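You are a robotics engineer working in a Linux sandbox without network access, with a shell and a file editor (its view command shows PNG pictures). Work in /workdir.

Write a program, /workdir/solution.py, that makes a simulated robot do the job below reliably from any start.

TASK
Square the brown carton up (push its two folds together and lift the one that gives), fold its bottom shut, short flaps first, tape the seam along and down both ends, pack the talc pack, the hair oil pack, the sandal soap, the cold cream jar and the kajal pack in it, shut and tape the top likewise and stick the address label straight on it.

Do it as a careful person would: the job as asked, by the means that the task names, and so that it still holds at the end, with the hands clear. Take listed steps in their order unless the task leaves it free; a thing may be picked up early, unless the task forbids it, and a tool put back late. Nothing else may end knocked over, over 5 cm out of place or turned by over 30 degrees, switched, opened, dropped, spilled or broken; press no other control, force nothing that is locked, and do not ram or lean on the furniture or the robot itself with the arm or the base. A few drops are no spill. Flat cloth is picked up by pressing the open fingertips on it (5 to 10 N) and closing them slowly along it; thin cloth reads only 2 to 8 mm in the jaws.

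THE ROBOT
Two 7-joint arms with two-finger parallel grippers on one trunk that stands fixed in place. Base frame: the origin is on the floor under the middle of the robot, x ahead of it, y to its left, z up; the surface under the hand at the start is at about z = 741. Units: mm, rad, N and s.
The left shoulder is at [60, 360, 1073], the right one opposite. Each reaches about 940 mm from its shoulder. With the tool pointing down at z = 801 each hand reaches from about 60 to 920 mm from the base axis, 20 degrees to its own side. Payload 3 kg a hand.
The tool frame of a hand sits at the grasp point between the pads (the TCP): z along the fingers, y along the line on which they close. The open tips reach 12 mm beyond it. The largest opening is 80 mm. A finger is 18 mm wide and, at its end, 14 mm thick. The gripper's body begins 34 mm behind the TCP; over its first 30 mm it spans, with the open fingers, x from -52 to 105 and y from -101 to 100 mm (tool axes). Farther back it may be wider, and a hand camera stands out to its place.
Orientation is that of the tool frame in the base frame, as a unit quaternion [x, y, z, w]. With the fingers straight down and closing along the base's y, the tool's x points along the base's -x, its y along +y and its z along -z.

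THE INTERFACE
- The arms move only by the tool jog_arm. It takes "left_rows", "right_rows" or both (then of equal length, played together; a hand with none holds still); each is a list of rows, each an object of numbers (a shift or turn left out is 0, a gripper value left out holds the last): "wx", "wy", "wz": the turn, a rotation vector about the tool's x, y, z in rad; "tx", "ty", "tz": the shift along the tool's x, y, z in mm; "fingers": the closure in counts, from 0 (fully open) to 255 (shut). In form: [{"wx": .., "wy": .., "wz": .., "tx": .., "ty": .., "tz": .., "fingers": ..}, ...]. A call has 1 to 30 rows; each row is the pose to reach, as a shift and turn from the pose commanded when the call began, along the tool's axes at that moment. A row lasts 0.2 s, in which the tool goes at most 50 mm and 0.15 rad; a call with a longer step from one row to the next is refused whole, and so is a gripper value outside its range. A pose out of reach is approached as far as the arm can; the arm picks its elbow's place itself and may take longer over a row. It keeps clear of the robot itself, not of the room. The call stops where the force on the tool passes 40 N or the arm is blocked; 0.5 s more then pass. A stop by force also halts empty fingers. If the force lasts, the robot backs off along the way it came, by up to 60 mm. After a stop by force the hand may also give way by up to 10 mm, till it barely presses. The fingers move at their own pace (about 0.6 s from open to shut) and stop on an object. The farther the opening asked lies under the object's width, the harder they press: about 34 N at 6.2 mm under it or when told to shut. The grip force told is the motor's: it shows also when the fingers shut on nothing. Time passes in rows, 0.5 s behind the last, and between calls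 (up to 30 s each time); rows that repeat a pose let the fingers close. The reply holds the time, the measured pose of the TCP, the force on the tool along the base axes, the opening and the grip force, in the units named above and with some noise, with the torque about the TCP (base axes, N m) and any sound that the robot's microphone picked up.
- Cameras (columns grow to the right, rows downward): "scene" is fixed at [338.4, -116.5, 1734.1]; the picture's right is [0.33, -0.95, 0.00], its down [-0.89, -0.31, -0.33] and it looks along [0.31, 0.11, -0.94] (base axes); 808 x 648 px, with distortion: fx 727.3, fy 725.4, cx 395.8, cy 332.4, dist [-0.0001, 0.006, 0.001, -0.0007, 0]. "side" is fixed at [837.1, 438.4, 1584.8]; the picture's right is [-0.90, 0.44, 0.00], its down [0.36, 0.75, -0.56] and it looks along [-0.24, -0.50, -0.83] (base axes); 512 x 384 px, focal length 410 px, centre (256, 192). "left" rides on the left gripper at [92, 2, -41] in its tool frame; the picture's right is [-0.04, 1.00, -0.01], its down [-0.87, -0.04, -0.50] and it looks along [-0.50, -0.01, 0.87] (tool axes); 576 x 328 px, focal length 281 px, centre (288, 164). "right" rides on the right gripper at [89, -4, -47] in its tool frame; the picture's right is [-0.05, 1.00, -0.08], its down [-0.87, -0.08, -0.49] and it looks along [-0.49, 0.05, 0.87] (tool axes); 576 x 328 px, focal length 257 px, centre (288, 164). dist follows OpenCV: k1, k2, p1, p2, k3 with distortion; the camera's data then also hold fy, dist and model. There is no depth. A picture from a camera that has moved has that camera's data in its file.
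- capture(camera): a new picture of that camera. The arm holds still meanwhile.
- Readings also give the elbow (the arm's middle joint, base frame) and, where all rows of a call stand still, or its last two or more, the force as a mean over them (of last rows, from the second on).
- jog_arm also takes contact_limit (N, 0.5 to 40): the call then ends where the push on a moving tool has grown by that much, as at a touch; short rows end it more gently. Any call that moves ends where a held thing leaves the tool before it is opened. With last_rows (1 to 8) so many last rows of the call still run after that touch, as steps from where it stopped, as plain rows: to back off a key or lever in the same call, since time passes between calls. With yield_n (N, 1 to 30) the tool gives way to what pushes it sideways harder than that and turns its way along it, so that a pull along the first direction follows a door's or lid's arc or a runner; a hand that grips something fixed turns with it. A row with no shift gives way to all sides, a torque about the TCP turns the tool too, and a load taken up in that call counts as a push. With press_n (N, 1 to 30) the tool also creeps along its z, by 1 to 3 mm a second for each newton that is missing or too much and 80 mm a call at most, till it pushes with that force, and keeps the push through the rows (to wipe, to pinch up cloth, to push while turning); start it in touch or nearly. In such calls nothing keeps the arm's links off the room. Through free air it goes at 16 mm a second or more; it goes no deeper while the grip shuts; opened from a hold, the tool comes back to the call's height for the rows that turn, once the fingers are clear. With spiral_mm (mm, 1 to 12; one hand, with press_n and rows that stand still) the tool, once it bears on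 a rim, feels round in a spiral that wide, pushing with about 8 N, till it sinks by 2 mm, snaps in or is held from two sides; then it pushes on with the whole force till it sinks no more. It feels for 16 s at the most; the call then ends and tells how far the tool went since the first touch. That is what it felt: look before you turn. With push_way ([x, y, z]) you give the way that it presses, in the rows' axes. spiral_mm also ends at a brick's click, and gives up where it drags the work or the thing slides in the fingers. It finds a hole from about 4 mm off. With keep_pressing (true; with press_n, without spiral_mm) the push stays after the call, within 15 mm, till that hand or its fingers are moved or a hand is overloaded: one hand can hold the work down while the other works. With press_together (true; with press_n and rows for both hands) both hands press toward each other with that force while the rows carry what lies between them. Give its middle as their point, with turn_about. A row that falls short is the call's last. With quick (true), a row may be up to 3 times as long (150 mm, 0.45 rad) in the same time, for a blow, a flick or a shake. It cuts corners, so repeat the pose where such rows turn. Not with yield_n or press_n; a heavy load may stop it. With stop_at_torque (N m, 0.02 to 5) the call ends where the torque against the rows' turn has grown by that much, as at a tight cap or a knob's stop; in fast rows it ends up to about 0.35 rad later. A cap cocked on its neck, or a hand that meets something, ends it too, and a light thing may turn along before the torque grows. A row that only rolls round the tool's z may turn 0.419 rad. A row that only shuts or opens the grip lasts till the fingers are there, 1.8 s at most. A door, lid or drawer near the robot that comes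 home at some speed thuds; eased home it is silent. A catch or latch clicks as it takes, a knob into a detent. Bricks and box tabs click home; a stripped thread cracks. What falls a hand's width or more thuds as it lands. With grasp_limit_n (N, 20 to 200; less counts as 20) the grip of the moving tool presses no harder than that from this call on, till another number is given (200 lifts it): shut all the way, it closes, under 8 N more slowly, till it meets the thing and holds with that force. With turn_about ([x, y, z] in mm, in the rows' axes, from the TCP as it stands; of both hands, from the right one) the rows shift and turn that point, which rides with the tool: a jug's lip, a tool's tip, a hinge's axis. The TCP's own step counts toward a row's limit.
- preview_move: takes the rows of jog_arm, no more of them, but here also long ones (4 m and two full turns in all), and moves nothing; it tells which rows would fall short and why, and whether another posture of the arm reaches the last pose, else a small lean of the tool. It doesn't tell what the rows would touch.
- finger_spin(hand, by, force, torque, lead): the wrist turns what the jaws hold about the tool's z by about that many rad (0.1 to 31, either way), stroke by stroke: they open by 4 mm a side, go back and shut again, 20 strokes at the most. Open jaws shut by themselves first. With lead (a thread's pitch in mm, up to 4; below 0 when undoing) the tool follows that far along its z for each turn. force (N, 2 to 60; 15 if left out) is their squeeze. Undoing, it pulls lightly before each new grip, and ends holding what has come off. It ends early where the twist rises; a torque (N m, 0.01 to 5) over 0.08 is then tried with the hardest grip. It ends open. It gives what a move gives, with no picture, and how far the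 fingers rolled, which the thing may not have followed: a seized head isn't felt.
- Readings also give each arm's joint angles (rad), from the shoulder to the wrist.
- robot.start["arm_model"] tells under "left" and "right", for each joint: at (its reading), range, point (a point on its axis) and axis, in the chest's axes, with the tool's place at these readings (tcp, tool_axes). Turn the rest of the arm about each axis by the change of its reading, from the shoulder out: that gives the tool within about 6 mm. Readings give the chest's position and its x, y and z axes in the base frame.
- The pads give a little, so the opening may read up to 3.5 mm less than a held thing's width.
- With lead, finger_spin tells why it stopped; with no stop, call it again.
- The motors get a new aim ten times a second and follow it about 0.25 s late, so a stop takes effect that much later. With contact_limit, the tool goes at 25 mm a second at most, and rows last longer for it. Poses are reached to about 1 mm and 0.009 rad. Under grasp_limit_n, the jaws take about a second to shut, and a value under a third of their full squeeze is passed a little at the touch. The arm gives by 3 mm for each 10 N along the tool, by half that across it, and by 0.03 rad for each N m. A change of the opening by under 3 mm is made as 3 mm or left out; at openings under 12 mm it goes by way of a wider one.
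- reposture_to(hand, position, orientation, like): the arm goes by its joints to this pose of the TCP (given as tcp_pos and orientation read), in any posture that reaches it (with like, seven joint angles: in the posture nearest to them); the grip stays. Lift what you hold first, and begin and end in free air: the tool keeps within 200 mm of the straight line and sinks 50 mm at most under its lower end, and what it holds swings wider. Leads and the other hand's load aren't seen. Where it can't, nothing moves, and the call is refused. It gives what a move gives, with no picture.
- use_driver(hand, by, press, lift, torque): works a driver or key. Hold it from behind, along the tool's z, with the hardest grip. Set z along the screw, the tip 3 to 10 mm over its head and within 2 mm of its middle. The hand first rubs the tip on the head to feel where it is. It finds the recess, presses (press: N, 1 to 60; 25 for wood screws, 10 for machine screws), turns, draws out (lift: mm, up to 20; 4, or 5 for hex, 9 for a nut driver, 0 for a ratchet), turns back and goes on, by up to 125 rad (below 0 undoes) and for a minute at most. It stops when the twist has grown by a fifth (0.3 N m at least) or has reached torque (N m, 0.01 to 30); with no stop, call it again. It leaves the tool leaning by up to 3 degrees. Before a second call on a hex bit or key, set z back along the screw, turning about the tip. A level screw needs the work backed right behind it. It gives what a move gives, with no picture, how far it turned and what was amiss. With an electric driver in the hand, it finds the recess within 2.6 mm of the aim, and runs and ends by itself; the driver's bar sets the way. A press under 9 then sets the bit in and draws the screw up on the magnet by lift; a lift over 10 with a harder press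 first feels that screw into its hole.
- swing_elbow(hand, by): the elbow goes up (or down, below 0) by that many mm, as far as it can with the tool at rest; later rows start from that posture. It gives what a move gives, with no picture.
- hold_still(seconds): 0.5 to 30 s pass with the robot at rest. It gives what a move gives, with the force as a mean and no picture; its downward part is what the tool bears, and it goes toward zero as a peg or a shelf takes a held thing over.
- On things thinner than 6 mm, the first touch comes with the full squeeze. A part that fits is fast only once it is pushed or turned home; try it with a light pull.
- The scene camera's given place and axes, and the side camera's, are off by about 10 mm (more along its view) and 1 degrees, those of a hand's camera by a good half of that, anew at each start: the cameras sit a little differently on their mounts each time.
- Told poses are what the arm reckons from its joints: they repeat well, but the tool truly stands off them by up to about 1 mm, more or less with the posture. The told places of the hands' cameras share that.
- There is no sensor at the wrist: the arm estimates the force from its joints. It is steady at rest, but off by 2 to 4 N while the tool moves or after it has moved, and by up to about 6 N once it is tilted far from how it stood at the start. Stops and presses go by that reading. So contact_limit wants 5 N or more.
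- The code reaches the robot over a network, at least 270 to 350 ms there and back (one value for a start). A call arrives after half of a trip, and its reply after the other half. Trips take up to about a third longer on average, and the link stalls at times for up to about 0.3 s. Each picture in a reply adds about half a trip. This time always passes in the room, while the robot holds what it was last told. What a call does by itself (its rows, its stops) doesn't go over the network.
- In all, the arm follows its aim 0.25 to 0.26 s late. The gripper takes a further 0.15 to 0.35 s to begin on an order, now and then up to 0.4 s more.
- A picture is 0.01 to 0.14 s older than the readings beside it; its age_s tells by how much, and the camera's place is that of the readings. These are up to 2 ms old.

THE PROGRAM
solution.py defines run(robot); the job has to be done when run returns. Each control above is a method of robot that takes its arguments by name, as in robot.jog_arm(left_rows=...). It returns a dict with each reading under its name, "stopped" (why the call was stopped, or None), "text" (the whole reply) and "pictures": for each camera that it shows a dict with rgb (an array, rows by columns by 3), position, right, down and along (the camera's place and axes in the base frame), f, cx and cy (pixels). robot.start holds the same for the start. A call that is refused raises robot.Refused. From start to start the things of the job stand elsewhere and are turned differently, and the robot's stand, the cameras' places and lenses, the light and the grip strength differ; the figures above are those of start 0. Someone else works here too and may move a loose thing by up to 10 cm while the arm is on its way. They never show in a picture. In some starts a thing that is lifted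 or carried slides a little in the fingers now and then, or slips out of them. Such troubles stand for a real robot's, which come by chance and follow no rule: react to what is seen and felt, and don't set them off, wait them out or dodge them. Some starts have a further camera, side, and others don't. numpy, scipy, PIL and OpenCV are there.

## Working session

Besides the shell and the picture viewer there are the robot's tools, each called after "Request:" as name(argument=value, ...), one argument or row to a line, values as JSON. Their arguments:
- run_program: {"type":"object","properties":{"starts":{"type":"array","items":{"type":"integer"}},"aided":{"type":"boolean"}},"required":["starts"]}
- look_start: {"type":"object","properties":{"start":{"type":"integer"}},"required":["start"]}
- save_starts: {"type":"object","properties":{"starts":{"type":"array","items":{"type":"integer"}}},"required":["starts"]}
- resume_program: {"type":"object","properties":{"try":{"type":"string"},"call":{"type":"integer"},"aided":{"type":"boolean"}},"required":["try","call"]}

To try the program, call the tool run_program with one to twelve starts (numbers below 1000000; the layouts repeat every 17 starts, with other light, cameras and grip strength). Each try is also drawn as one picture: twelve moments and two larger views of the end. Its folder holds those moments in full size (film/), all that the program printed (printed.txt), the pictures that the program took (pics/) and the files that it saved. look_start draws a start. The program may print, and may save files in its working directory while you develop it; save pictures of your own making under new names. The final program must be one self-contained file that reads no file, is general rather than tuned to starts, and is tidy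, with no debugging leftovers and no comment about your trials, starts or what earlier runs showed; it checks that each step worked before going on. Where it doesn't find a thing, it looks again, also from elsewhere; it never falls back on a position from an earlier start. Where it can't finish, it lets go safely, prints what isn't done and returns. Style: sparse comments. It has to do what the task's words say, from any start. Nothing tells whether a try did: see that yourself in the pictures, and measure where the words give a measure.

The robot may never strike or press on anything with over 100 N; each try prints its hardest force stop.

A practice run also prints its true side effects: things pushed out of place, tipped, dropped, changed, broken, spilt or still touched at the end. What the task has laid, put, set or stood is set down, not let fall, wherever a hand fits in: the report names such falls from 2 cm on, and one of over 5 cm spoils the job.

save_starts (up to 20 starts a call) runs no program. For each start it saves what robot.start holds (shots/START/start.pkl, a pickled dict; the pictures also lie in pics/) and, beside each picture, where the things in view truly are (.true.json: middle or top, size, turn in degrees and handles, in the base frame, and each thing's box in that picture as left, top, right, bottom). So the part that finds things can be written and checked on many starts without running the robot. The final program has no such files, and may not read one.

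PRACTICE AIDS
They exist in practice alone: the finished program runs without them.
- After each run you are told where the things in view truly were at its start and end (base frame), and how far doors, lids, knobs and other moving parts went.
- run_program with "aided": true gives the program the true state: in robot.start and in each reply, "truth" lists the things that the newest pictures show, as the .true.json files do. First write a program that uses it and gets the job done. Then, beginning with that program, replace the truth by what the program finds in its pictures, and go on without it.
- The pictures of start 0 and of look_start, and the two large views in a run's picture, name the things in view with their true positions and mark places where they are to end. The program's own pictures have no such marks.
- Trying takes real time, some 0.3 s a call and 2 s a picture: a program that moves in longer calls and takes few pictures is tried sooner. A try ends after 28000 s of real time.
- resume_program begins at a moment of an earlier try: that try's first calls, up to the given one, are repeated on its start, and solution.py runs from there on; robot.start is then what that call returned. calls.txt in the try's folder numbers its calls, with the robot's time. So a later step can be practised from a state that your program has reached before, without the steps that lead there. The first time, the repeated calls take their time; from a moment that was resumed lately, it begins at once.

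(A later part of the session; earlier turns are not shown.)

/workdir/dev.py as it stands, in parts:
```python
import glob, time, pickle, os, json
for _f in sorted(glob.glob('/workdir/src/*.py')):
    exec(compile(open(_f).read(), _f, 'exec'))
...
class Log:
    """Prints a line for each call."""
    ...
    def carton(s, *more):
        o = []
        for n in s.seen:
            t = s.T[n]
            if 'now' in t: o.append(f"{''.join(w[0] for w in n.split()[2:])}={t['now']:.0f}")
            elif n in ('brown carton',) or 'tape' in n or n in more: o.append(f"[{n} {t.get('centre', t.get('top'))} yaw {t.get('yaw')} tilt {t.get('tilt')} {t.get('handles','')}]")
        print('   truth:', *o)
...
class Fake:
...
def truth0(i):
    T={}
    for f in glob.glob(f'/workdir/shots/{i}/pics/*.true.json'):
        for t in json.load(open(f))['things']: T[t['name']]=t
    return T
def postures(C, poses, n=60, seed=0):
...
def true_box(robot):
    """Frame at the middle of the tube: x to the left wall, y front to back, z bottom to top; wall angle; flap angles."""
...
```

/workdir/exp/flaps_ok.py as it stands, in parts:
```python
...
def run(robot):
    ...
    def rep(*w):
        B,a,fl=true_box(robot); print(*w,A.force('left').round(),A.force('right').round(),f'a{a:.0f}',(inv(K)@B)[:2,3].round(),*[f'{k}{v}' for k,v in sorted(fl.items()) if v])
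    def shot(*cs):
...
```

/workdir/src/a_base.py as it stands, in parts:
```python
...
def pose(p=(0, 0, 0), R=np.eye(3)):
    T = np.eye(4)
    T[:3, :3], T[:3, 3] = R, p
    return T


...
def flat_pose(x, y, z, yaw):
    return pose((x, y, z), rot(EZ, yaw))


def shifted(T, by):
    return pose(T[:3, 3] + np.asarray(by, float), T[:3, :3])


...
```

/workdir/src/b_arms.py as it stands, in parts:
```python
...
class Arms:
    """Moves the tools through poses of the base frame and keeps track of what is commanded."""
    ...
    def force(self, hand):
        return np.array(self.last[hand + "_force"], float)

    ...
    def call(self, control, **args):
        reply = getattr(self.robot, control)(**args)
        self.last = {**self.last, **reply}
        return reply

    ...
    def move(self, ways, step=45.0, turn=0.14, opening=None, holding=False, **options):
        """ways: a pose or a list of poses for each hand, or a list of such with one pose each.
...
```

Request:
resume_program(
  try="022_start13",
  call=75,
  aided=true,
)

```text
start 13: the program ran to its end; ended at 210 s after 19 calls; force stops 0; side effects: none; picture: runs/037_start13/film.png
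truly, at the start (base frame, mm): brown carton middle [754.0, -189.0, 735.0], turned -78.0 degrees; talc pack middle [846.0, -1.0, 747.0], turned -8.0 degrees; brown carton inside top [713.0, -198.0, 811.0], turned -78.0 degrees; hair oil pack middle [584.0, 14.0, 750.0], turned 125.0 degrees; sandal soap middle [597.0, 115.0, 746.0], turned 62.0 degrees; cold cream jar middle [683.0, 210.0, 751.0], turned -65.0 degrees; kajal pack middle [746.0, -17.0, 742.0], turned -84.0 degrees; address label middle [827.0, 122.0, 808.0], turned -84.0 degrees; brown carton front bottom flap middle [670.0, -207.0, 735.0], turned to 0.0 degrees (shut 90.0, open 0.0); brown carton left bottom flap middle [666.0, -172.0, 741.0], turned to 0.0 degrees (shut 90.0, open 0.0); brown carton back bottom flap middle [701.0, -353.0, 744.0], turned to 0.0 degrees (shut 90.0, open 0.0); brown carton right bottom flap middle [712.0, -387.0, 737.0], turned to -0.0 degrees (shut 90.0, open 0.0); label feeder middle [853.0, 125.0, 770.0], turned -84.0 degrees; brown carton left wall middle [747.0, -155.0, 741.0], turned to 2.0 degrees (shut 90.0, open 0.0); brown carton back wall middle [785.0, -336.0, 744.0], turned to 178.0 degrees (shut 90.0, open 0.0); brown carton left top flap middle [828.0, -138.0, 741.0], turned to 0.0 degrees (shut 90.0, open 0.0)
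truly, at the end (base frame, mm): brown carton middle [592.0, -235.0, 857.0], turned -81.0 degrees; talc pack middle [846.0, -1.0, 747.0], turned -8.0 degrees; brown carton inside top [668.0, -223.0, 899.0], turned -81.0 degrees; hair oil pack middle [588.0, -22.0, 750.0], turned 124.0 degrees; sandal soap middle [597.0, 115.0, 746.0], turned 62.0 degrees; cold cream jar middle [683.0, 210.0, 751.0], turned -65.0 degrees; kajal pack middle [746.0, -17.0, 742.0], turned -84.0 degrees; address label middle [827.0, 122.0, 808.0], turned -84.0 degrees; brown carton left bottom flap middle [648.0, -79.0, 905.0], turned to -84.9 degrees (shut 90.0, open 0.0); brown carton right bottom flap middle [689.0, -376.0, 905.0], turned to -84.4 degrees (shut 90.0, open 0.0); brown carton left wall middle [651.0, -117.0, 857.0], turned to 86.1 degrees (shut 90.0, open 0.0); brown carton right wall middle [686.0, -338.0, 857.0], turned to 86.1 degrees (shut 90.0, open 0.0); brown carton back bottom flap middle [745.0, -221.0, 943.0], turned to 0.0 degrees (shut 90.0, open 0.0); brown carton front bottom flap middle [592.0, -235.0, 943.0], turned to 0.1 degrees (shut 90.0, open 0.0); brown carton back wall middle [745.0, -221.0, 857.0], turned to 93.9 degrees (shut 90.0, open 0.0); brown carton left top flap middle [651.0, -117.0, 774.0], turned to 0.0 degrees (shut 90.0, open 0.0)
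truly, parts that move: brown carton front bottom flap turns from 90 (shut) to 0 (open) degrees: 0 at the start, 0 to 0.1 on the way, 0.1 at the end; brown carton left bottom flap turns from 90 (shut) to 0 (open) degrees: 0 at the start, -156.8 to 0 on the way, -84.9 at the end; brown carton back bottom flap turns from 90 (shut) to 0 (open) degrees: 0 at the start, 0 to 0 on the way, 0 at the end; brown carton right bottom flap turns from 90 (shut) to 0 (open) degrees: -0 at the start, -153.6 to -0 on the way, -84.4 at the end; brown carton left wall turns from 90 (shut) to 0 (open) degrees: 2 at the start, 2 to 88.6 on the way, 86.1 at the end; brown carton back wall turns from 90 (shut) to 0 (open) degrees: 178 at the start, 91.4 to 178 on the way, 93.9 at the end; brown carton left top flap turns from 90 (shut) to 0 (open) degrees: 0 at the start, 0 to 0 on the way, 0 at the end; brown carton right wall turns from 90 (shut) to 0 (open) degrees: 88.6 at the start, 83.1 to 88.6 on the way, 86.1 at the end
None
-30 None [ 1. -4.  1.] [-0.  3.  2.] a88 [ 0. -0.] lb-28 rb-29
 rest [ 1. -1. -2.] [ 2. -0. -1.] a88 [ 0. -0.] lb-11 rb-12
-60 None [ 1. -4.  1.] [0. 2. 4.] a89 [-0. -0.] lb-59 rb-59
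 rest [ 1.  0. -1.] [ 0. -1.  1.] a88 [-0. -0.] lb-28 rb-28
-90 None [-1. -1.  3.] [-0. -3.  4.] a88 [-0.  0.] lb-89 rb-89
 rest [ 0.  1. -2.] [2. 0. 1.] a88 [-0. -0.] lb-46 rb-45
-110 None [-1.  3.  5.] [ 1. -3.  5.] a86 [-0. -0.] lb-109 rb-109
 rest [ 0.  0. -1.] [ 1. -1.  0.] a85 [-0. -0.] lb-57 rb-57
-125 None [-1. -0.  6.] [ 1. -2.  6.] a84 [-0. -0.] lb-125 rb-125
 rest [ 0.  0. -2.] [ 0. -0. -0.] a84 [-1.  0.] lb-66 rb-66
-140 None [-1.  2.  7.] [ 2. -3.  8.] a83 [-1.  0.] lb-142 rb-140
 rest [ 2.  2. -1.] [-0. -1.  1.] a84 [-1.  1.] lb-76 rb-75
-155 None [-4.  3.  5.] [ 2. -4.  9.] a84 [-1.  1.] lb-157 rb-154
 rest [ 1.  1. -1.] [ 1. -1.  0.] a86 [-2. -0.] lb-85 rb-84
```

```bash
cd /workdir; tail -22 runs/037_start13/calls.txt | cut -c1-80 | head -22
cat > solution.py <<'EOF'
import sys; sys.path.insert(0,'/workdir')
from dev import *
def run(robot):
    robot = Log(robot, True); A = Arms(robot)
    zt=733
    def rep(*w):
        B,a,fl=true_box(robot); print(*w,A.force('left').round(),A.force('right').round(),f'a{a:.0f}',(inv(K)@B)[:3,3].round(),*[f'{k}{v}' for k,v in sorted(fl.items()) if v])
    def shot(*cs):
        for c in cs: A.call('capture', camera=c)
    K=flat_pose(670.5,-227,zt+172,6)
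    def P(f,r=55,off=0,dz=0):
        o={}
        for h,s in zip(HANDS,(1,-1)):
            t=np.interp(-f,[0,40,150],[90,90,40])
            R=rot(EX,s*t)@aim(-s*EY,EZ)
            n=-np.array([0,s*np.cos(rad(f)),np.sin(rad(f))]); d=np.array([0,-s*np.sin(rad(f)),np.cos(rad(f))])
            tip=np.array([0,s*112,-4+dz])+r*d+n*(2+9*abs(n@R[:,0])+off)
            o[h]=K@pose(tip,R)@pose((0,0,-12))
        return o
    def Q(f,r=55,out=0,dz=0):
        o={}
        for h,s in zip(HANDS,(1,-1)):
            t=np.interp(f,[-60,0,60],[5,22,40])
            R=rot(EX,s*t)@aim(-s*EY,EZ)
            n=np.array([0,s*np.cos(rad(f)),np.sin(rad(f))]); d=np.array([0,-s*np.sin(rad(f)),np.cos(rad(f))])
            tip=np.array([0,s*(112+out),-4+dz])+r*d+n*(2+9*abs(n@R[:,0]))
            o[h]=K@pose(tip,R)@pose((0,0,-12))
        return o
    A.move({h:shifted(A.cmd[h],(0,s*30,150)) for h,s in zip(HANDS,(1,-1))})
    print(A.move([P(0,off=8,dz=60),P(0,off=8)],opening=60,step=20))
    A.move([P(f) for f in range(0,-91,-5)],step=6); rep(-90)
    A.move([P(f) for f in range(-90,-30,5)]+[P(-30,dz=50),Q(-45,out=70,dz=70),Q(-50,out=40),Q(-50)],step=20); rep(' rest')
    f0=-50
    for f1 in (-20,0,20,45,70,100):
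        why=A.move([Q(f) for f in range(f0,f1+1,5)],step=6); rep(f1,why)
        A.move([Q(f) for f in range(f1,f0-1,-10)],step=10); rep(' rest')
        if why: break
    shot('scene','side')
EOF
```

```text
73 139.8 s jog_arm
74 140.2 s capture
75 140.7 s capture
76 142.7 s jog_arm
77 147.3 s jog_arm
78 147.7 s capture
79 150.3 s jog_arm
80 152.7 s jog_arm
81 156.2 s jog_arm
82 159.3 s jog_arm
83 163.6 s jog_arm
84 167.6 s jog_arm
85 172.2 s jog_arm
86 176.7 s jog_arm
87 181.8 s jog_arm
88 186.6 s jog_arm
89 192.1 s jog_arm
90 197.4 s jog_arm
91 203.3 s jog_arm
92 209.0 s jog_arm
93 209.4 s capture
94 209.9 s capture
```

Request:
resume_program(
  try="022_start13",
  call=75,
  aided=true,
)

```text
start 13: the program ran to its end; ended at 159 s after 8 calls; force stops 3, the hardest at 55 N; side effects: none; picture: runs/038_start13/film.png
truly, at the start (base frame, mm): brown carton middle [754.0, -189.0, 735.0], turned -78.0 degrees; talc pack middle [846.0, -1.0, 747.0], turned -8.0 degrees; brown carton inside top [713.0, -198.0, 811.0], turned -78.0 degrees; hair oil pack middle [584.0, 14.0, 750.0], turned 125.0 degrees; sandal soap middle [597.0, 115.0, 746.0], turned 62.0 degrees; cold cream jar middle [683.0, 210.0, 751.0], turned -65.0 degrees; kajal pack middle [746.0, -17.0, 742.0], turned -84.0 degrees; address label middle [827.0, 122.0, 808.0], turned -84.0 degrees; brown carton front bottom flap middle [670.0, -207.0, 735.0], turned to 0.0 degrees (shut 90.0, open 0.0); brown carton left bottom flap middle [666.0, -172.0, 741.0], turned to 0.0 degrees (shut 90.0, open 0.0); brown carton back bottom flap middle [701.0, -353.0, 744.0], turned to 0.0 degrees (shut 90.0, open 0.0); brown carton right bottom flap middle [712.0, -387.0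, 737.0], turned to -0.0 degrees (shut 90.0, open 0.0); label feeder middle [853.0, 125.0, 770.0], turned -84.0 degrees; brown carton left wall middle [747.0, -155.0, 741.0], turned to 2.0 degrees (shut 90.0, open 0.0); brown carton back wall middle [785.0, -336.0, 744.0], turned to 178.0 degrees (shut 90.0, open 0.0); brown carton left top flap middle [828.0, -138.0, 741.0], turned to 0.0 degrees (shut 90.0, open 0.0)
truly, at the end (base frame, mm): brown carton middle [598.0, -235.0, 857.0], turned -83.0 degrees; talc pack middle [846.0, -1.0, 747.0], turned -8.0 degrees; brown carton inside top [674.0, -226.0, 899.0], turned -83.0 degrees; hair oil pack middle [588.0, -22.0, 750.0], turned 124.0 degrees; sandal soap middle [597.0, 115.0, 746.0], turned 62.0 degrees; cold cream jar middle [683.0, 210.0, 751.0], turned -65.0 degrees; kajal pack middle [746.0, -17.0, 742.0], turned -84.0 degrees; address label middle [827.0, 122.0, 808.0], turned -84.0 degrees; brown carton right bottom flap middle [688.0, -347.0, 939.0], turned to -7.8 degrees (shut 90.0, open 0.0); brown carton left bottom flap middle [662.0, -116.0, 939.0], turned to -6.0 degrees (shut 90.0, open 0.0); brown carton right wall middle [688.0, -342.0, 857.0], turned to 86.0 degrees (shut 90.0, open 0.0); brown carton left wall middle [662.0, -120.0, 857.0], turned to 86.0 degrees (shut 90.0, open 0.0); brown carton right top flap middle [688.0, -342.0, 774.0], turned to -0.0 degrees (shut 90.0, open 0.0); brown carton left top flap middle [662.0, -120.0, 774.0], turned to 0.0 degrees (shut 90.0, open 0.0); brown carton back bottom flap middle [752.0, -227.0, 943.0], turned to 0.0 degrees (shut 90.0, open 0.0); brown carton front bottom flap middle [598.0, -235.0, 943.0], turned to 0.1 degrees (shut 90.0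, open 0.0)
truly, parts that move: brown carton front bottom flap turns from 90 (shut) to 0 (open) degrees: 0 at the start, 0 to 0.1 on the way, 0.1 at the end; brown carton left bottom flap turns from 90 (shut) to 0 (open) degrees: 0 at the start, -6 to 0.6 on the way, -6 at the end; brown carton back bottom flap turns from 90 (shut) to 0 (open) degrees: 0 at the start, 0 to 0 on the way, 0 at the end; brown carton right bottom flap turns from 90 (shut) to 0 (open) degrees: -0 at the start, -12.1 to 0.5 on the way, -7.8 at the end; brown carton left wall turns from 90 (shut) to 0 (open) degrees: 2 at the start, 2 to 88.6 on the way, 86 at the end; brown carton back wall turns from 90 (shut) to 0 (open) degrees: 178 at the start, 91.4 to 178 on the way, 93.7 at the end; brown carton left top flap turns from 90 (shut) to 0 (open) degrees: 0 at the start, 0 to 0 on the way, 0 at the end; brown carton right wall turns from 90 (shut) to 0 (open) degrees: 88.6 at the start, 86 to 88.6 on the way, 86 at the end
  [2] 147.3 jog_arm  L [ 664.7 -126.3 1030.3] F[-3.5 15.5 -0.7] w60.0 R [ 681.5 -328.8 1026.9] F[  3.5 -16.1  -0.9] w60.0  left hand out of reach, approached as far as the arm can: row 12 (row 12: the arm would meet the other arm; short by 6.0 mm and 0.087 rad)
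out of reach
  [3] 150.6 jog_arm  L [ 664.  -122.8  990.5] F[0.2 1.1 1.4] w60.0 R [ 682.7 -330.9  989.1] F[ 0.8 -1.3  5.2] w60.0 STOP stopped in row 12 (left hand): the force on the tool passed its limit at 43 N (the readings are from after the stop) (hand on the other arm); the commanded pose is now the measured one
-90 [0. 1. 1.] [ 1. -1.  5.] a88 [  1.  -1. -48.] lb1
  [4] 152.0 jog_arm  L [ 665.  -107.3  988.8] F[ 1.9 -0.9  4.3] w60.0 R [ 686.7 -350.7  988.3] F[-1.6 -3.2  9. ] w60.0 STOP stopped in row 3 (right hand): the force on the tool passed its limit at 55 N (the readings are from after the stop); the commanded pose is now the measured one
 rest [ 2. -1.  4.] [-2. -3.  9.] a87 [  4.  -4. -48.] lb-6 rb-12
  [5] 153.9 jog_arm  L [665.4 -88.6 980.3] F[ 1.2 -0.4  0.3] w60.0 R [ 690.4 -369.4  982.6] F[ 0.1 -2.4  0. ] w60.0 STOP stopped in row 6 (right hand): the force on the tool passed its limit at 42 N (the readings are from after the stop); the commanded pose is now the measured one
-20 stopped in row 6 (right hand): the force on the tool passed its limit at 42 N (the readings are from after the stop); the commanded pose is now the measured one [ 1. -0.  0.] [ 0. -2.  0.] a86 [  5.  -5. -48.] lb-6 rb-6
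 rest [-2.  0.  2.] [ 0. -2.  6.] a86 [  4.  -4. -48.] lb-6 rb-8
```

```bash
cd /workdir; sed -i 's/\[90,90,40\]/[76,76,40]/; s/print(A.move(\[P(0,off=8,dz=60),P(0,off=8)\],opening=60,step=20))/assert not A.move([P(0,off=10,dz=60),P(0,off=10)],opening=60,step=20)/' solution.py
```

```text
(no output)
```

Request:
resume_program(
  try="022_start13",
  call=75,
  aided=true,
)

```text
start 13: the program ran to its end; ended at 212 s after 19 calls; force stops 0; side effects: none; picture: runs/039_start13/film.png
truly, at the start (base frame, mm): brown carton middle [754.0, -189.0, 735.0], turned -78.0 degrees; talc pack middle [846.0, -1.0, 747.0], turned -8.0 degrees; brown carton inside top [713.0, -198.0, 811.0], turned -78.0 degrees; hair oil pack middle [584.0, 14.0, 750.0], turned 125.0 degrees; sandal soap middle [597.0, 115.0, 746.0], turned 62.0 degrees; cold cream jar middle [683.0, 210.0, 751.0], turned -65.0 degrees; kajal pack middle [746.0, -17.0, 742.0], turned -84.0 degrees; address label middle [827.0, 122.0, 808.0], turned -84.0 degrees; brown carton front bottom flap middle [670.0, -207.0, 735.0], turned to 0.0 degrees (shut 90.0, open 0.0); brown carton left bottom flap middle [666.0, -172.0, 741.0], turned to 0.0 degrees (shut 90.0, open 0.0); brown carton back bottom flap middle [701.0, -353.0, 744.0], turned to 0.0 degrees (shut 90.0, open 0.0); brown carton right bottom flap middle [712.0, -387.0, 737.0], turned to -0.0 degrees (shut 90.0, open 0.0); label feeder middle [853.0, 125.0, 770.0], turned -84.0 degrees; brown carton left wall middle [747.0, -155.0, 741.0], turned to 2.0 degrees (shut 90.0, open 0.0); brown carton back wall middle [785.0, -336.0, 744.0], turned to 178.0 degrees (shut 90.0, open 0.0); brown carton left top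 flap middle [828.0, -138.0, 741.0], turned to 0.0 degrees (shut 90.0, open 0.0)
truly, at the end (base frame, mm): brown carton middle [647.0, -310.0, 857.0], turned 6.0 degrees; talc pack middle [846.0, -1.0, 747.0], turned -8.0 degrees; brown carton inside top [639.0, -233.0, 899.0], turned 6.0 degrees; hair oil pack middle [588.0, -22.0, 750.0], turned 124.0 degrees; sandal soap middle [597.0, 115.0, 746.0], turned 62.0 degrees; cold cream jar middle [683.0, 210.0, 751.0], turned -65.0 degrees; kajal pack middle [746.0, -17.0, 742.0], turned -84.0 degrees; address label middle [827.0, 122.0, 808.0], turned -84.0 degrees; brown carton front bottom flap middle [647.0, -309.0, 943.0], turned to 0.5 degrees (shut 90.0, open 0.0); brown carton back bottom flap middle [716.0, -174.0, 943.0], turned to 0.6 degrees (shut 90.0, open 0.0); brown carton back wall middle [716.0, -173.0, 857.0], turned to 124.0 degrees (shut 90.0, open 0.0); brown carton front top flap middle [647.0, -310.0, 771.0], turned to -0.6 degrees (shut 90.0, open 0.0); brown carton right bottom flap middle [814.0, -242.0, 931.0], turned to -39.6 degrees (shut 90.0, open 0.0); brown carton left wall middle [570.0, -252.0, 857.0], turned to 56.0 degrees (shut 90.0, open 0.0); brown carton back top flap middle [716.0, -174.0, 771.0], turned to 0.4 degrees (shut 90.0, open 0.0); brown carton right wall middle [793.0, -231.0, 857.0], turned to 56.0 degrees (shut 90.0, open 0.0)
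truly, parts that move: brown carton front bottom flap turns from 90 (shut) to 0 (open) degrees: 0 at the start, -2.3 to 0.5 on the way, 0.5 at the end; brown carton left bottom flap turns from 90 (shut) to 0 (open) degrees: 0 at the start, -89.5 to 0 on the way, -43.9 at the end; brown carton back bottom flap turns from 90 (shut) to 0 (open) degrees: 0 at the start, -1.2 to 0.6 on the way, 0.6 at the end; brown carton right bottom flap turns from 90 (shut) to 0 (open) degrees: -0 at the start, -88.3 to -0 on the way, -39.6 at the end; brown carton left wall turns from 90 (shut) to 0 (open) degrees: 2 at the start, 2 to 89.6 on the way, 56 at the end; brown carton back wall turns from 90 (shut) to 0 (open) degrees: 178 at the start, 91.4 to 178 on the way, 124 at the end; brown carton left top flap turns from 90 (shut) to 0 (open) degrees: 0 at the start, 0 to 0 on the way, 0 at the end; brown carton right wall turns from 90 (shut) to 0 (open) degrees: 88.6 at the start, 31.5 to 89.6 on the way, 56 at the end
-90 [-0. -2.  4.] [ 1. -2.  5.] a90 [  3.   1. -48.] lb-90 rb-88
 rest [-2.  0.  2.] [ 1. -2.  6.] a89 [  3.   0. -48.] lb-45 rb-45
-20 None [-2.  1.  0.] [ 2. -3.  4.] a86 [  1.  -1. -47.] lb-21 rb-21
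 rest [-0.  0.  3.] [ 1. -3.  6.] a85 [  2.  -0. -48.] lb-35 rb-34
0 None [-2.  2.  3.] [ 0. -4.  4.] a57 [-17.  -4. -48.] lb-20 rb-20
 rest [-2.  0.  4.] [ 0. -2.  4.] a58 [-17.  -1. -48.] lb-34 rb-34
20 None [-2.  2.  2.] [ 1. -3.  4.] a38 [ -3.  -1. -48.] lb-26 rb-24
 rest [-2.  1.  3.] [ 1. -3.  5.] a57 [ -2.   4. -48.] lb-34 rb-34
45 None [-3.  4.  6.] [ 3. -3.  6.] a50 [  0.   2. -48.] bb-1 bt-1 fb-2 lb-37 rb-37
 rest [-1. -1.  4.] [ 0. -3.  4.] a58 [ -0.   3. -48.] bb-1 fb-1 lb-37 rb-38
70 None [-2.  2.  4.] [ 1. -4.  6.] a32 [ -1.  -1. -48.] bb-1 bt-1 fb-1 lb-52 rb-52
 rest [-1.  0.  3.] [-0. -1.  4.] a56 [ -5.   7. -48.] bb-1 fb-1 lb-44 rb-44
100 None [-1.  1.  2.] [ 1. -4.  4.] a35 [ -9.  -1. -48.] bb1 lb-44 rb-45
 rest [-3. -1.  3.] [-0. -3.  4.] a56 [  9. -16. -48.] bb1 lb-44 rb-40
```

```bash
cd /workdir
cat exp/layouts.py; ls v | head -50
```

```text
import sys; sys.path.insert(0,'/workdir')
from dev import *
s=0.36; ims=[]
for i in range(17):
    T=truth0(i); st=Fake(i).start; zt=T['brown carton']['foot_top_z'][0]
    xs=np.arange(1150,420,-1/s); ys=np.arange(450,-950,-1/s)
    im=np.zeros((len(xs),len(ys),3),np.uint8)
    for c in ('side','scene'):
        a,m=View(st['pictures'][c]).plan(pose((0,0,zt+5)),xs,ys); im[m]=a[m]
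    P=lambda p:(int((450-p[1])*s),int((1150-p[0])*s))
    for n,t in T.items():
        if 'size' in t and 'centre' in t:
            F=flat_pose(*t['centre'],t['yaw']); a,b=np.array(t['size'][:2])/2
            if n=='brown carton': F=F@pose((75,0,0)); a,b=185,124
            cv2.polylines(im,[np.array([P(p) for p in apply(F,[(a,b,0),(-a,b,0),(-a,-b,0),(a,-b,0)])])],True,(0,255,255),1)
    for x in range(500,1150,100):
        for y in range(-900,450,100): cv2.circle(im,P((x,y)),2 if (x,y)==(700,0) else 1,(255,255,0),-1)
    cv2.putText(im,str(i),(3,14),0,.5,(255,255,0),1); ims.append(im)
ims.append(ims[0]*0)
save('v/all.png',np.vstack([np.hstack(ims[k:k+3]) for k in range(0,18,3)]))
a.png
all.png
b.png
leaf.png
```

Request:
save_starts(
  starts=[17,18,19,20,21,22,23,24,25,26,27,28,29,30,31,32,33],
)

```text
shots/17: start.pkl, pics/000_scene.true.json, pics/000_right.true.json, pics/000_left.true.json, pics/000_side.true.json
shots/18: start.pkl, pics/000_scene.true.json, pics/000_right.true.json, pics/000_left.true.json, pics/000_side.true.json
shots/19: start.pkl, pics/000_scene.true.json, pics/000_right.true.json, pics/000_left.true.json, pics/000_side.true.json
shots/20: start.pkl, pics/000_scene.true.json, pics/000_right.true.json, pics/000_left.true.json, pics/000_side.true.json
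shots/21: start.pkl, pics/000_scene.true.json, pics/000_right.true.json, pics/000_left.true.json, pics/000_side.true.json
shots/22: start.pkl, pics/000_scene.true.json, pics/000_right.true.json, pics/000_left.true.json, pics/000_side.true.json
shots/23: start.pkl, pics/000_scene.true.json, pics/000_right.true.json, pics/000_left.true.json, pics/000_side.true.json
shots/24: start.pkl, pics/000_scene.true.json, pics/000_right.true.json, pics/000_left.true.json, pics/000_side.true.json
shots/25: start.pkl, pics/000_scene.true.json, pics/000_right.true.json, pics/000_left.true.json, pics/000_side.true.json
shots/26: start.pkl, pics/000_scene.true.json, pics/000_right.true.json, pics/000_left.true.json, pics/000_side.true.json
shots/27: start.pkl, pics/000_scene.true.json, pics/000_right.true.json, pics/000_left.true.json, pics/000_side.true.json
shots/28: start.pkl, pics/000_scene.true.json, pics/000_right.true.json, pics/000_left.true.json, pics/000_side.true.json
shots/29: start.pkl, pics/000_scene.true.json, pics/000_right.true.json, pics/000_left.true.json, pics/000_side.true.json
shots/30: start.pkl, pics/000_scene.true.json, pics/000_right.true.json, pics/000_left.true.json, pics/000_side.true.json
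shots/31: start.pkl, pics/000_scene.true.json, pics/000_right.true.json, pics/000_left.true.json, pics/000_side.true.json
shots/32: start.pkl, pics/000_scene.true.json, pics/000_right.true.json, pics/000_left.true.json, pics/000_side.true.json
shots/33: start.pkl, pics/000_scene.true.json, pics/000_right.true.json, pics/000_left.true.json, pics/000_side.true.json
```

```bash
cd /workdir; cat > /tmp/t.py <<'EOF'
import sys; sys.path.insert(0,'/workdir')
from dev import *
for i in (0,17,1,18,5,22,13,30):
    T=truth0(i); print(i, 'side' in Fake(i).start['pictures'], np.array(Fake(i).start['pictures']['scene']['position']), *[f"{n.split()[0]} {np.array(t['centre']).round().astype(int)} {t['yaw']:.0f} {np.array(t['size']).round().astype(int)}" for n,t in T.items() if n in('brown carton','talc pack','cold cream jar','kajal pack','red tape gun')])
print([('side' in Fake(i).start['pictures']) for i in range(34)].count(False))
for n in ('talc pack','hair oil pack','sandal soap','cold cream jar','kajal pack','brown carton','address label','label feeder'):
    S=np.array([truth0(i)[n]['size'] for i in range(34) if n in truth0(i)]); print(n,len(S),S.min(0),S.max(0),{truth0(i)[n].get('tilt') for i in range(34) if n in truth0(i)})
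EOF
python /tmp/t.py
```

```text
0 True [ 338.4 -116.5 1734.1] brown [ 653 -157  743] -77 [220  96   4] talc [709  51 756] -160 [102  51  29] cold [589 223 757] 78 [48 48 32] kajal [625 121 751] 98 [83 23 19]
17 True [ 375.3   28.7 1738.5] brown [ 653 -157  743] -77 [220  96   4] talc [709  51 756] -160 [102  51  29] cold [589 223 757] 78 [48 48 32] kajal [625 121 751] 98 [83 23 19]
1 True [ 580.6 -339.4 1712. ] brown [ 730 -171  732] -84 [220  96   4] talc [906 -96 745] -91 [104  51  30] cold [642 178 748] 56 [54 54 36] kajal [582  21 740] -159 [84 24 20]
18 True [ 500.5 -221.1 1719.7] brown [ 730 -171  732] -84 [220  96   4] talc [906 -96 745] -91 [104  51  30] cold [642 178 748] 56 [54 54 36] kajal [582  21 740] -159 [84 24 20] red [ 734 -583  759] 65 [307 125  58]
5 True [ 456.6   84.5 1781.9] brown [691 -49 737] -92 [220  96   4] talc [832 181 750] 18 [104  52  30] cold [554 363 751] -12 [46 46 32] kajal [608 247 745] 86 [84 24 20]
22 True [ 388.7  278.2 1730.3] brown [691 -49 737] -92 [220  96   4] talc [832 181 750] 18 [104  52  30] cold [554 362 751] -12 [46 46 32] kajal [608 247 745] 86 [84 24 20]
13 True [ 592.2 -234.  1757.3] brown [ 754 -189  735] -78 [220  96   4] talc [846  -1 747] -8 [99 49 28] cold [683 210 751] -65 [51 51 35] kajal [746 -17 742] -84 [80 23 19]
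30 True [ 426.8 -496.9 2033.3] brown [ 754 -189  735] -78 [220  96   4] talc [846  -1 747] -8 [99 49 28] cold [683 210 751] -65 [51 51 35] kajal [746 -17 742] -84 [80 23 19]
0
talc pack 34 [98. 49. 28.] [112.  56.  32.] {0}
hair oil pack 34 [101.  34.  34.] [115.  38.  38.] {0}
sandal soap 34 [73. 47. 25.] [83. 53. 29.] {0}
cold cream jar 34 [46. 46. 32.] [54. 54. 37.] {0}
kajal pack 34 [80. 22. 19.] [91. 26. 21.] {0}
brown carton 34 [220.  96.   4.] [220.  96.   4.] {0}
address label 34 [ 76. 114.   0.] [ 76. 114.   0.] {0}
label feeder 20 [120. 118.  75.] [120. 118.  75.] {0}
```

View /workdir/v/all.png

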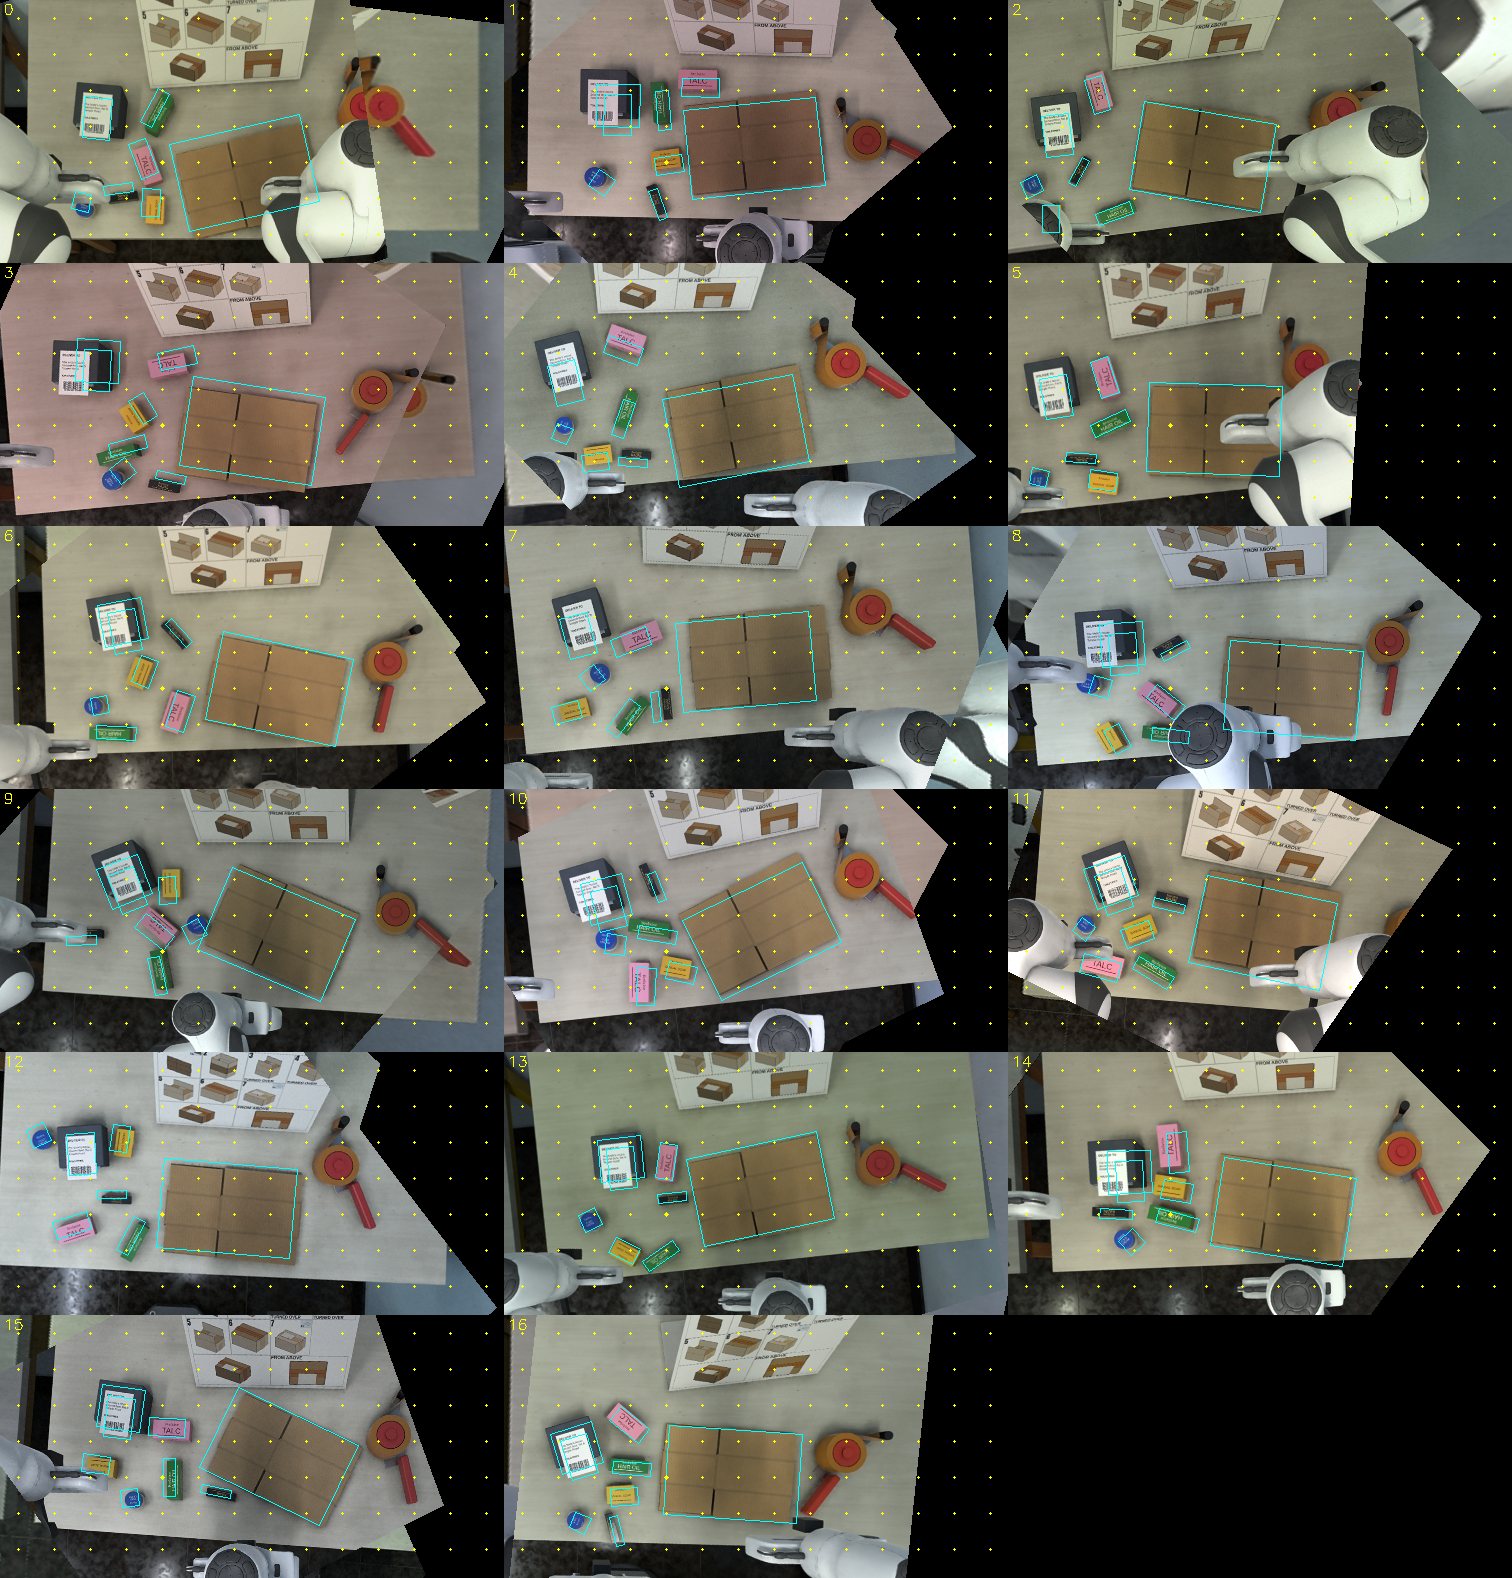

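```bash
cd /workdir
for r in 010 020 021 022; do echo "== $r"; sed 1,2d runs/${r}_start13/solution.py; done; grep -l press_n runs/0*/solution.py; grep -v '^  \[' runs/020_start13/printed.txt | cut -c1-120 | head -30
```

```text
== 010
def run(robot):
    robot = Log(robot, True); A = Arms(robot)
    zt=733
    ll,lz,rl,rz = 4,2,2,9.5
    t = robot.T['brown carton']
    F = flat_pose(*t['centre'][:2], zt, t['yaw']+90) @ pose((0,-75,0))
    tip = pose((9,0,-12))
    L = lambda y,z: F@pose((0,y,z),rot(EX,-ll) @ aim(-EZ, EY))@tip
    R = lambda y,z: F@pose((0,y,z),rot(EX,rl) @ aim(-EZ, -EY))@tip
    A.move({'left': L(192,18), 'right': R(-192,18)}, step=10)
    A.move({'left': L(192,lz), 'right': R(-192,rz)}, step=2)
    def rep(*a): print(*a,A.force('left'),A.force('right'),robot.wall(),robot.T['brown carton']['tilt'], (inv(F)@A.measured('left')@inv(tip))[:3,3], (inv(F)@A.measured('right')@inv(tip))[:3,3])
    for a,d,sink in ((2,0,0),(2,11,0),(3,11,0),(4,11,0),(6,11,0),(9,9,0),(13,7,0),(20,5,0),(30,4,0),(40,3,0),(50,2,0),(60,2,0),(70,1,0),(80,0,0),(90,0,0)):
        if A.move({'left': L(185-d,lz), 'right': R(-35-150*np.cos(rad(a))+d,rz-5.2+150*np.sin(rad(a))-sink)}, step=1.5 if a<10 else 5): break
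        rep(a,d)
        if a in (20,90): A.call('capture', camera='side')
== 020
def run(robot):
    robot = Log(robot, True); A = Arms(robot)
    zt=733
    t = robot.T.setdefault('brown carton',dict(centre=[682,-239,735],yaw=-85,tilt=0))
    W = flat_pose(*t['centre'][:2], zt, t['yaw']+90)
    def rep(*a): print(*a,A.force('left'),A.force('right'),robot.wall(),robot.T['brown carton']['centre'],robot.T['brown carton']['yaw'],robot.T['brown carton']['tilt'])
    L = lambda y,z,l: W@pose((0,y,z),rot(EX,-l) @ aim(-EZ, EY))@pose((9,0,-12))
    R = lambda a,dz,dy=0: W@pose((0,-114-150*np.cos(rad(a))+52+dy,8+150*np.sin(rad(a))+dz),rot(EX,30)@DOWN)@pose((0,-30,-12))
    A.move({'left':L(113,10,24),'right':[shifted(A.cmd['right'],(0,0,60)),R(48,60,-20),R(48,8,-20)]},opening=60)
    for a in (48,60,70,80,85):
        A.move({'right':R(a,8,14/np.tan(rad(a)))},step=8); rep(a)
    A.call('capture',camera='side')
    assert robot.wall()>70
    A.move({'right':R(85,-10)},contact_limit=5); dz=A.cmd['right'][2,3]-R(85,0)[2,3]; rep('touch',dz)
    A.move({'right':R(85,dz-2)}); rep('press')
    A.move({'left':L(135,30,24)}); A.move({'left':L(250,250,24)}); rep('left off')
    for a in (90,100,110,120,130,140,130,120,110,100,90,80,70):
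        A.move({'right':R(a,dz-2)},step=8); rep(a)
    A.move({'right':R(70,8)},step=8); rep('up')
    for a in (60,50,40):
        A.move({'right':R(a,8)},step=8); rep(a)
    A.call('capture',camera='side')
== 021
def run(robot):
    robot = Log(robot, True); A = Arms(robot)
    zt=733
    rep=lambda *w: say(robot,A,*w)
    def shot(*cs):
        for c in cs: A.call('capture', camera=c)
    for k in range(4): A.move({'right':shifted(A.cmd['right'],(0,-18,20))},step=5); rep('lift')
    A.move({'right':pose((640,-520,950),DOWN)}); shot('scene'); rep('free')
    B,a,_=true_box(robot)
    W=flat_pose(*B[:2,3],zt,heading(B[:3,0])-90)
    def sq(W,c,roll,d,tilt=20):
        return {h:W@pose(c,rot(EY,roll))@pose((0,s*(114+d),0),rot(EX,s*tilt)@aim(-s*EY,EZ))@pose((-7,0,-12)) for h,s in zip(HANDS,(1,-1))}
    c=(-12,0,112)
    for h in HANDS:
        print(h,A.chain[h].follow(A.joints(h),[sq(W,(-12,0,200),-40,50)[h],sq(W,c,-40,0)[h],sq(W,(0,0,180),50,0)[h]]))
    assert not A.move(sq(W,(-12,0,200),-40,50),opening=60)
    A.move(sq(W,c,-40,40)); shot('side')
    for d in (20,10,5,2,0,-2,-4):
        A.move(sq(W,c,-40,d),step=4); rep('d',d)
    shot('side')
    A.move(sq(W,(-12,0,190),-40,-4),step=15); rep('up')
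    for r in (-10,20,50):
        w=[sq(W,(0,0,190),r+k,-4) for k in (-25,-20,-15,-10,-5,0)]
        assert not A.move({h:[x[h] for x in w] for h in HANDS}); rep('roll',r)
    shot('side')
    for z in (150,140,136,134):
        A.move(sq(W,(20,0,z),50,-4),step=8); rep('z',z)
    A.move(sq(W,(20,0,136),50,30),step=5); rep('let go'); shot('side','scene'); rep()
    print(A.joints('left'),A.joints('right'))
== 022
def run(robot):
    robot = Log(robot, True); A = Arms(robot)
    zt=733
    rep=lambda *w: say(robot,A,*w,*[(A.measured(h)[:3,3]-A.cmd[h][:3,3]) for h in HANDS])
    def shot(*cs):
        for c in cs: A.call('capture', camera=c)
    shot('scene')
    B,a,_=true_box(robot)
    W=flat_pose(*B[:2,3],zt,heading(B[:3,0])-90)
    def sq(W,c,roll,d,tilt=12):
        return {h:W@pose(c,rot(EY,roll))@pose((0,s*(114+d),0),rot(EX,s*tilt)@aim(-s*EY,EZ))@pose((-7,0,-12)) for h,s in zip(HANDS,(1,-1))}
    c=(-4,0,105)
    assert not A.move(sq(W,(-4,0,200),-45,50),opening=64)
    A.move(sq(W,c,-45,40))
    for d in (10,4,0,-4):
        A.move(sq(W,c,-45,d),step=4); rep('d',d)
    A.move(sq(W,(-4,0,180),-45,-4),step=10); rep('up')
    for r in (-42,-35,-25,-10,15,45):
        assert not A.move(sq(W,(-4,0,180),r,-4),turn=.03); rep('roll',r)
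        assert abs(robot.wall()-90)<12
    for z in (150,135,130,128):
        A.move(sq(W,(20,0,z),45,-4),step=8); rep('z',z)
    A.move(sq(W,(20,0,129),45,30),step=5); rep('let go'); shot('side','scene'); rep()
    print(A.joints('left'),A.joints('right'))
runs/003_start13/solution.py
runs/006_start13/solution.py
runs/013_start13/solution.py
48 [-1.2 -1.   0. ] [ 0.3 -1.9  2.6] 48.5 [682.0, -238.0, 735.0] -85.0 0
60 [-0.9 -0.6  0.1] [-0.7 -2.8  2.4] 58.2 [682.0, -237.0, 735.0] -85.0 0
70 [-1.  -0.4 -0.2] [ 1.5 -2.9  1.5] 68.6 [682.0, -238.0, 735.0] -85.0 0
80 [-2.1  2.8  0.5] [ 2.1 -5.7  1. ] 79.1 [682.0, -240.0, 735.0] -85.0 0
85 [-1.6  5.9  1. ] [-0.2 -6.8  1.7] 90.7 [684.0, -254.0, 735.0] -85.0 0
touch 0.1784904408248167 [-1.7  2.   0.2] [ 0.2 -3.7  2.5] 89.4 [684.0, -252.0, 735.0] -85.0 0
press [-1.1  2.6  0. ] [-0.1 -4.4  5.6] 89.7 [683.0, -252.0, 735.0] -85.0 0
left off [-0.8  1.4 -1.7] [-1.2 -3.   5.6] 89.9 [683.0, -250.0, 735.0] -85.0 0
90 [-0.3  1.3 -0.6] [ 1.2 -2.7  4. ] 92.7 [682.0, -244.0, 735.0] -85.0 0
100 [-0.2  1.2 -0.7] [ 0.1 -3.2  4.5] 102.2 [681.0, -238.0, 735.0] -85.0 0
110 [-0.2  1.4 -0.8] [-1.4 -2.7  4.5] 111.5 [681.0, -230.0, 735.0] -85.0 0
120 [-0.5  1.4 -0.8] [ 0.3 -2.3  3.2] 121.0 [681.0, -224.0, 735.0] -85.0 0
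130 [-0.2  1.3 -0.5] [ 0.8 -1.6  4. ] 132.0 [680.0, -219.0, 735.0] -85.0 0
140 [-0.9 -0.4 -0.4] [-0.9 -4.9 24.6] 135.0 [682.0, -203.0, 735.0] -85.0 0
130 [-0.6 -0.3 -0.6] [-0.2 -1.7  1.9] 130.8 [680.0, -209.0, 735.0] -85.0 0
120 [-1.  -0.4 -0.7] [-0.5 -1.2  2.7] 120.8 [680.0, -210.0, 735.0] -85.0 0
110 [-1.1 -0.4 -0.8] [-0.3 -2.   4.5] 110.8 [680.0, -210.0, 735.0] -85.0 0
100 [-1.1 -0.2 -0.9] [ 0.1 -0.8  5.3] 100.9 [680.0, -210.0, 735.0] -85.0 0
90 [-0.9 -0.2 -0.7] [ 0.7 -1.   4.7] 90.9 [680.0, -210.0, 735.0] -85.0 0
80 [-1.1 -0.3 -0.8] [-0.1 -2.4  7.1] 80.7 [680.0, -210.0, 735.0] -85.0 0
70 [-0.9 -0.4 -0.7] [-0.3 -2.9  7.3] 70.7 [680.0, -210.0, 735.0] -85.0 0
up [-1.  -0.4 -0.7] [-0.6 -2.4  2.1] 70.6 [680.0, -210.0, 735.0] -85.0 0
60 [-0.8 -0.3 -0.8] [-0.2 -2.2  4.6] 67.5 [680.0, -210.0, 735.0] -85.0 0
50 [-0.8 -0.7 -0.6] [ 1.2 -1.7  2.9] 54.8 [679.0, -201.0, 735.0] -85.0 0
40 [ 0.3 -0.1 -0.6] [ 0.7 -1.3  3.6] 45.3 [679.0, -200.0, 737.0] -84.0 1
```

```bash
cd /workdir; cat > /tmp/t.py <<'EOF'
import sys; sys.path.insert(0,'/workdir')
from dev import *
np.set_printoptions(precision=2)
A=Arms(Fake(13))
for h in HANDS: print(A.chain[h].low,A.chain[h].high)
def best(name,h,poses,k=2):
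    t=time.time(); o=[o for o in postures(A.chain[h],poses,24) if min(o[3][2],o[4][2])>1050]
    print(name,h,*[f'{x[0]:.2f} {x[1].round(1)}->{x[2].round(1)} |' for x in o[:k]])
zt=735
for X,Y in ((630,-324),(675,-283)):
    print('==',X,Y)
    for w in (45,):
      for lean in (25,40):
        K=flat_pose(X,Y,zt+174,w); H=pose((50,0,2), rot(EY,-lean)@aim(-EZ,EX))
        def gun(y,z,th):
            x = -np.cos(rad(th))*EY - np.sin(rad(th))*EZ; n=-EX
            return K@pose((0,y,z),np.column_stack([x,np.cross(n,x),n]))@pose((-234,32,0))@H
        best(f'tape{w} {lean}','right',[gun(-140,40,125),gun(-140,-50,125),gun(-114,12,100),gun(0,12,80),gun(114,12,60),gun(126,-50,30),gun(200,0,40)],1)
      for hd in (45,60):
        d=rot(EZ,hd)@EX; z=-d*np.cos(rad(40))-EZ*np.sin(rad(40))
        for x in (EZ,EX): best(f'anchor{hd}','left',[K@pose((0,70,0),rot(EX,35)@aim(-EY,EZ)),K@pose((60,50,8),aim(z,x))],1)
    K=flat_pose(X,Y,zt,-5)
    def fence(s,z,roll):
        return K@pose((0,0,z),rot(EY,roll))@pose((0,s*79,0),rot(EX,s*20*np.cos(rad(roll)))@aim(-s*EY,EZ))@pose((0,0,-12))
    for way in (1,-1):
        for h,s in zip(HANDS,(1,-1)):
            best(f'flip{way}',h,[fence(s,112,180)]+[fence(s,200,way*r) for r in range(180,-1,-30)]+[fence(s,62,0)],1)
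EOF
time python /tmp/t.py
```

```text
[-2.86 -1.73 -2.86  0.55 -2.86 -0.58 -3.65] [2.86 1.73 2.86 3.04 2.86 3.12 2.08]
[-2.86 -1.73 -2.86  0.55 -2.86 -0.58 -3.65] [2.86 1.73 2.86 3.04 2.86 3.12 2.08]
== 630 -324
tape45 25 right -10.53 [-1.1  1.2  1.3  1.3  0.2  1.  -0.9]->[-1.9  0.5  2.2  2.9  0.  -0.6 -1. ] |
tape45 40 right 0.06 [-0.6  0.9  0.4  0.9  0.7  1.4 -1. ]->[-0.4 -1.1  1.5  2.7  2.4  0.1 -2.2] |
anchor45 left 0.36 [ 1.   1.  -0.   1.1  2.1 -0.2  1.2]->[0.6 0.9 0.2 1.2 1.  0.6 1.5] |
anchor45 left 0.48 [ 0.9  0.9 -0.2  1.2 -1.9 -0.1 -1.1]->[ 0.1  1.3  1.   1.3 -0.3  0.4 -1.9] |
anchor60 left 0.36 [ 1.   1.  -0.   1.1  2.1 -0.2  1.2]->[0.7 0.9 0.2 1.3 1.1 0.3 1.6] |
anchor60 left 0.55 [ 0.7  0.9  0.1  1.3 -1.9  0.1 -1.3]->[ 0.1  1.2  0.9  1.4 -0.6  0.2 -1.6] |
flip1 left -18.08 [-2.  -1.3  2.2  1.2  2.3  1.3 -2. ]->[-1.9 -1.5  1.9  1.3  2.9  1.7 -3.6] |
flip1 right
flip-1 left 0.54 [ 0.8  1.1 -0.2  1.2  1.8  1.  -2.2]->[0.6 1.2 0.  1.1 1.6 0.9 0.9] |
flip-1 right 0.93 [-0.7  0.7  0.3  1.9  1.   1.3 -2.5]->[-0.5  0.8  0.1  1.8  1.1  1.4  0.5] |
== 675 -283
tape45 25 right -14.40 [-1.   1.3  1.4  1.1 -0.1  1.  -0.7]->[-1.6  0.4  2.   2.7 -0.  -0.6 -0.9] |
tape45 40 right
anchor45 left 0.42 [ 0.9  1.   0.   1.1  2.1 -0.2  1.1]->[0.6 1.  0.2 1.2 1.  0.7 1.5] |
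anchor45 left 0.43 [ 0.7  0.9  0.   1.2 -2.  -0.1 -1.3]->[ 0.   1.3  1.1  1.2 -0.3  0.5 -2. ] |
anchor60 left 0.42 [ 0.9  1.   0.   1.1  2.1 -0.2  1.1]->[0.6 0.9 0.2 1.3 1.1 0.4 1.6] |
anchor60 left 0.50 [ 0.6  0.9  0.2  1.3 -1.9 -0.  -1.4]->[ 0.   1.2  0.9  1.4 -0.5  0.3 -1.8] |
flip1 left -13.51 [-2.1 -1.3  2.3  1.2  2.3  1.4 -2. ]->[-2.  -1.5  1.9  1.2  2.9  1.7 -3.6] |
flip1 right
flip-1 left 0.46 [ 0.4  1.1  0.2  1.1  1.4  0.9 -2.1]->[0.4 1.3 0.2 1.  1.4 0.9 1. ] |
flip-1 right 0.87 [-0.4  0.8  0.1  1.8  1.1  1.4 -2.5]->[-0.3  0.9 -0.   1.7  1.2  1.4  0.6] |
real	0m5.214s
user	0m5.120s
sys	0m0.113s
```

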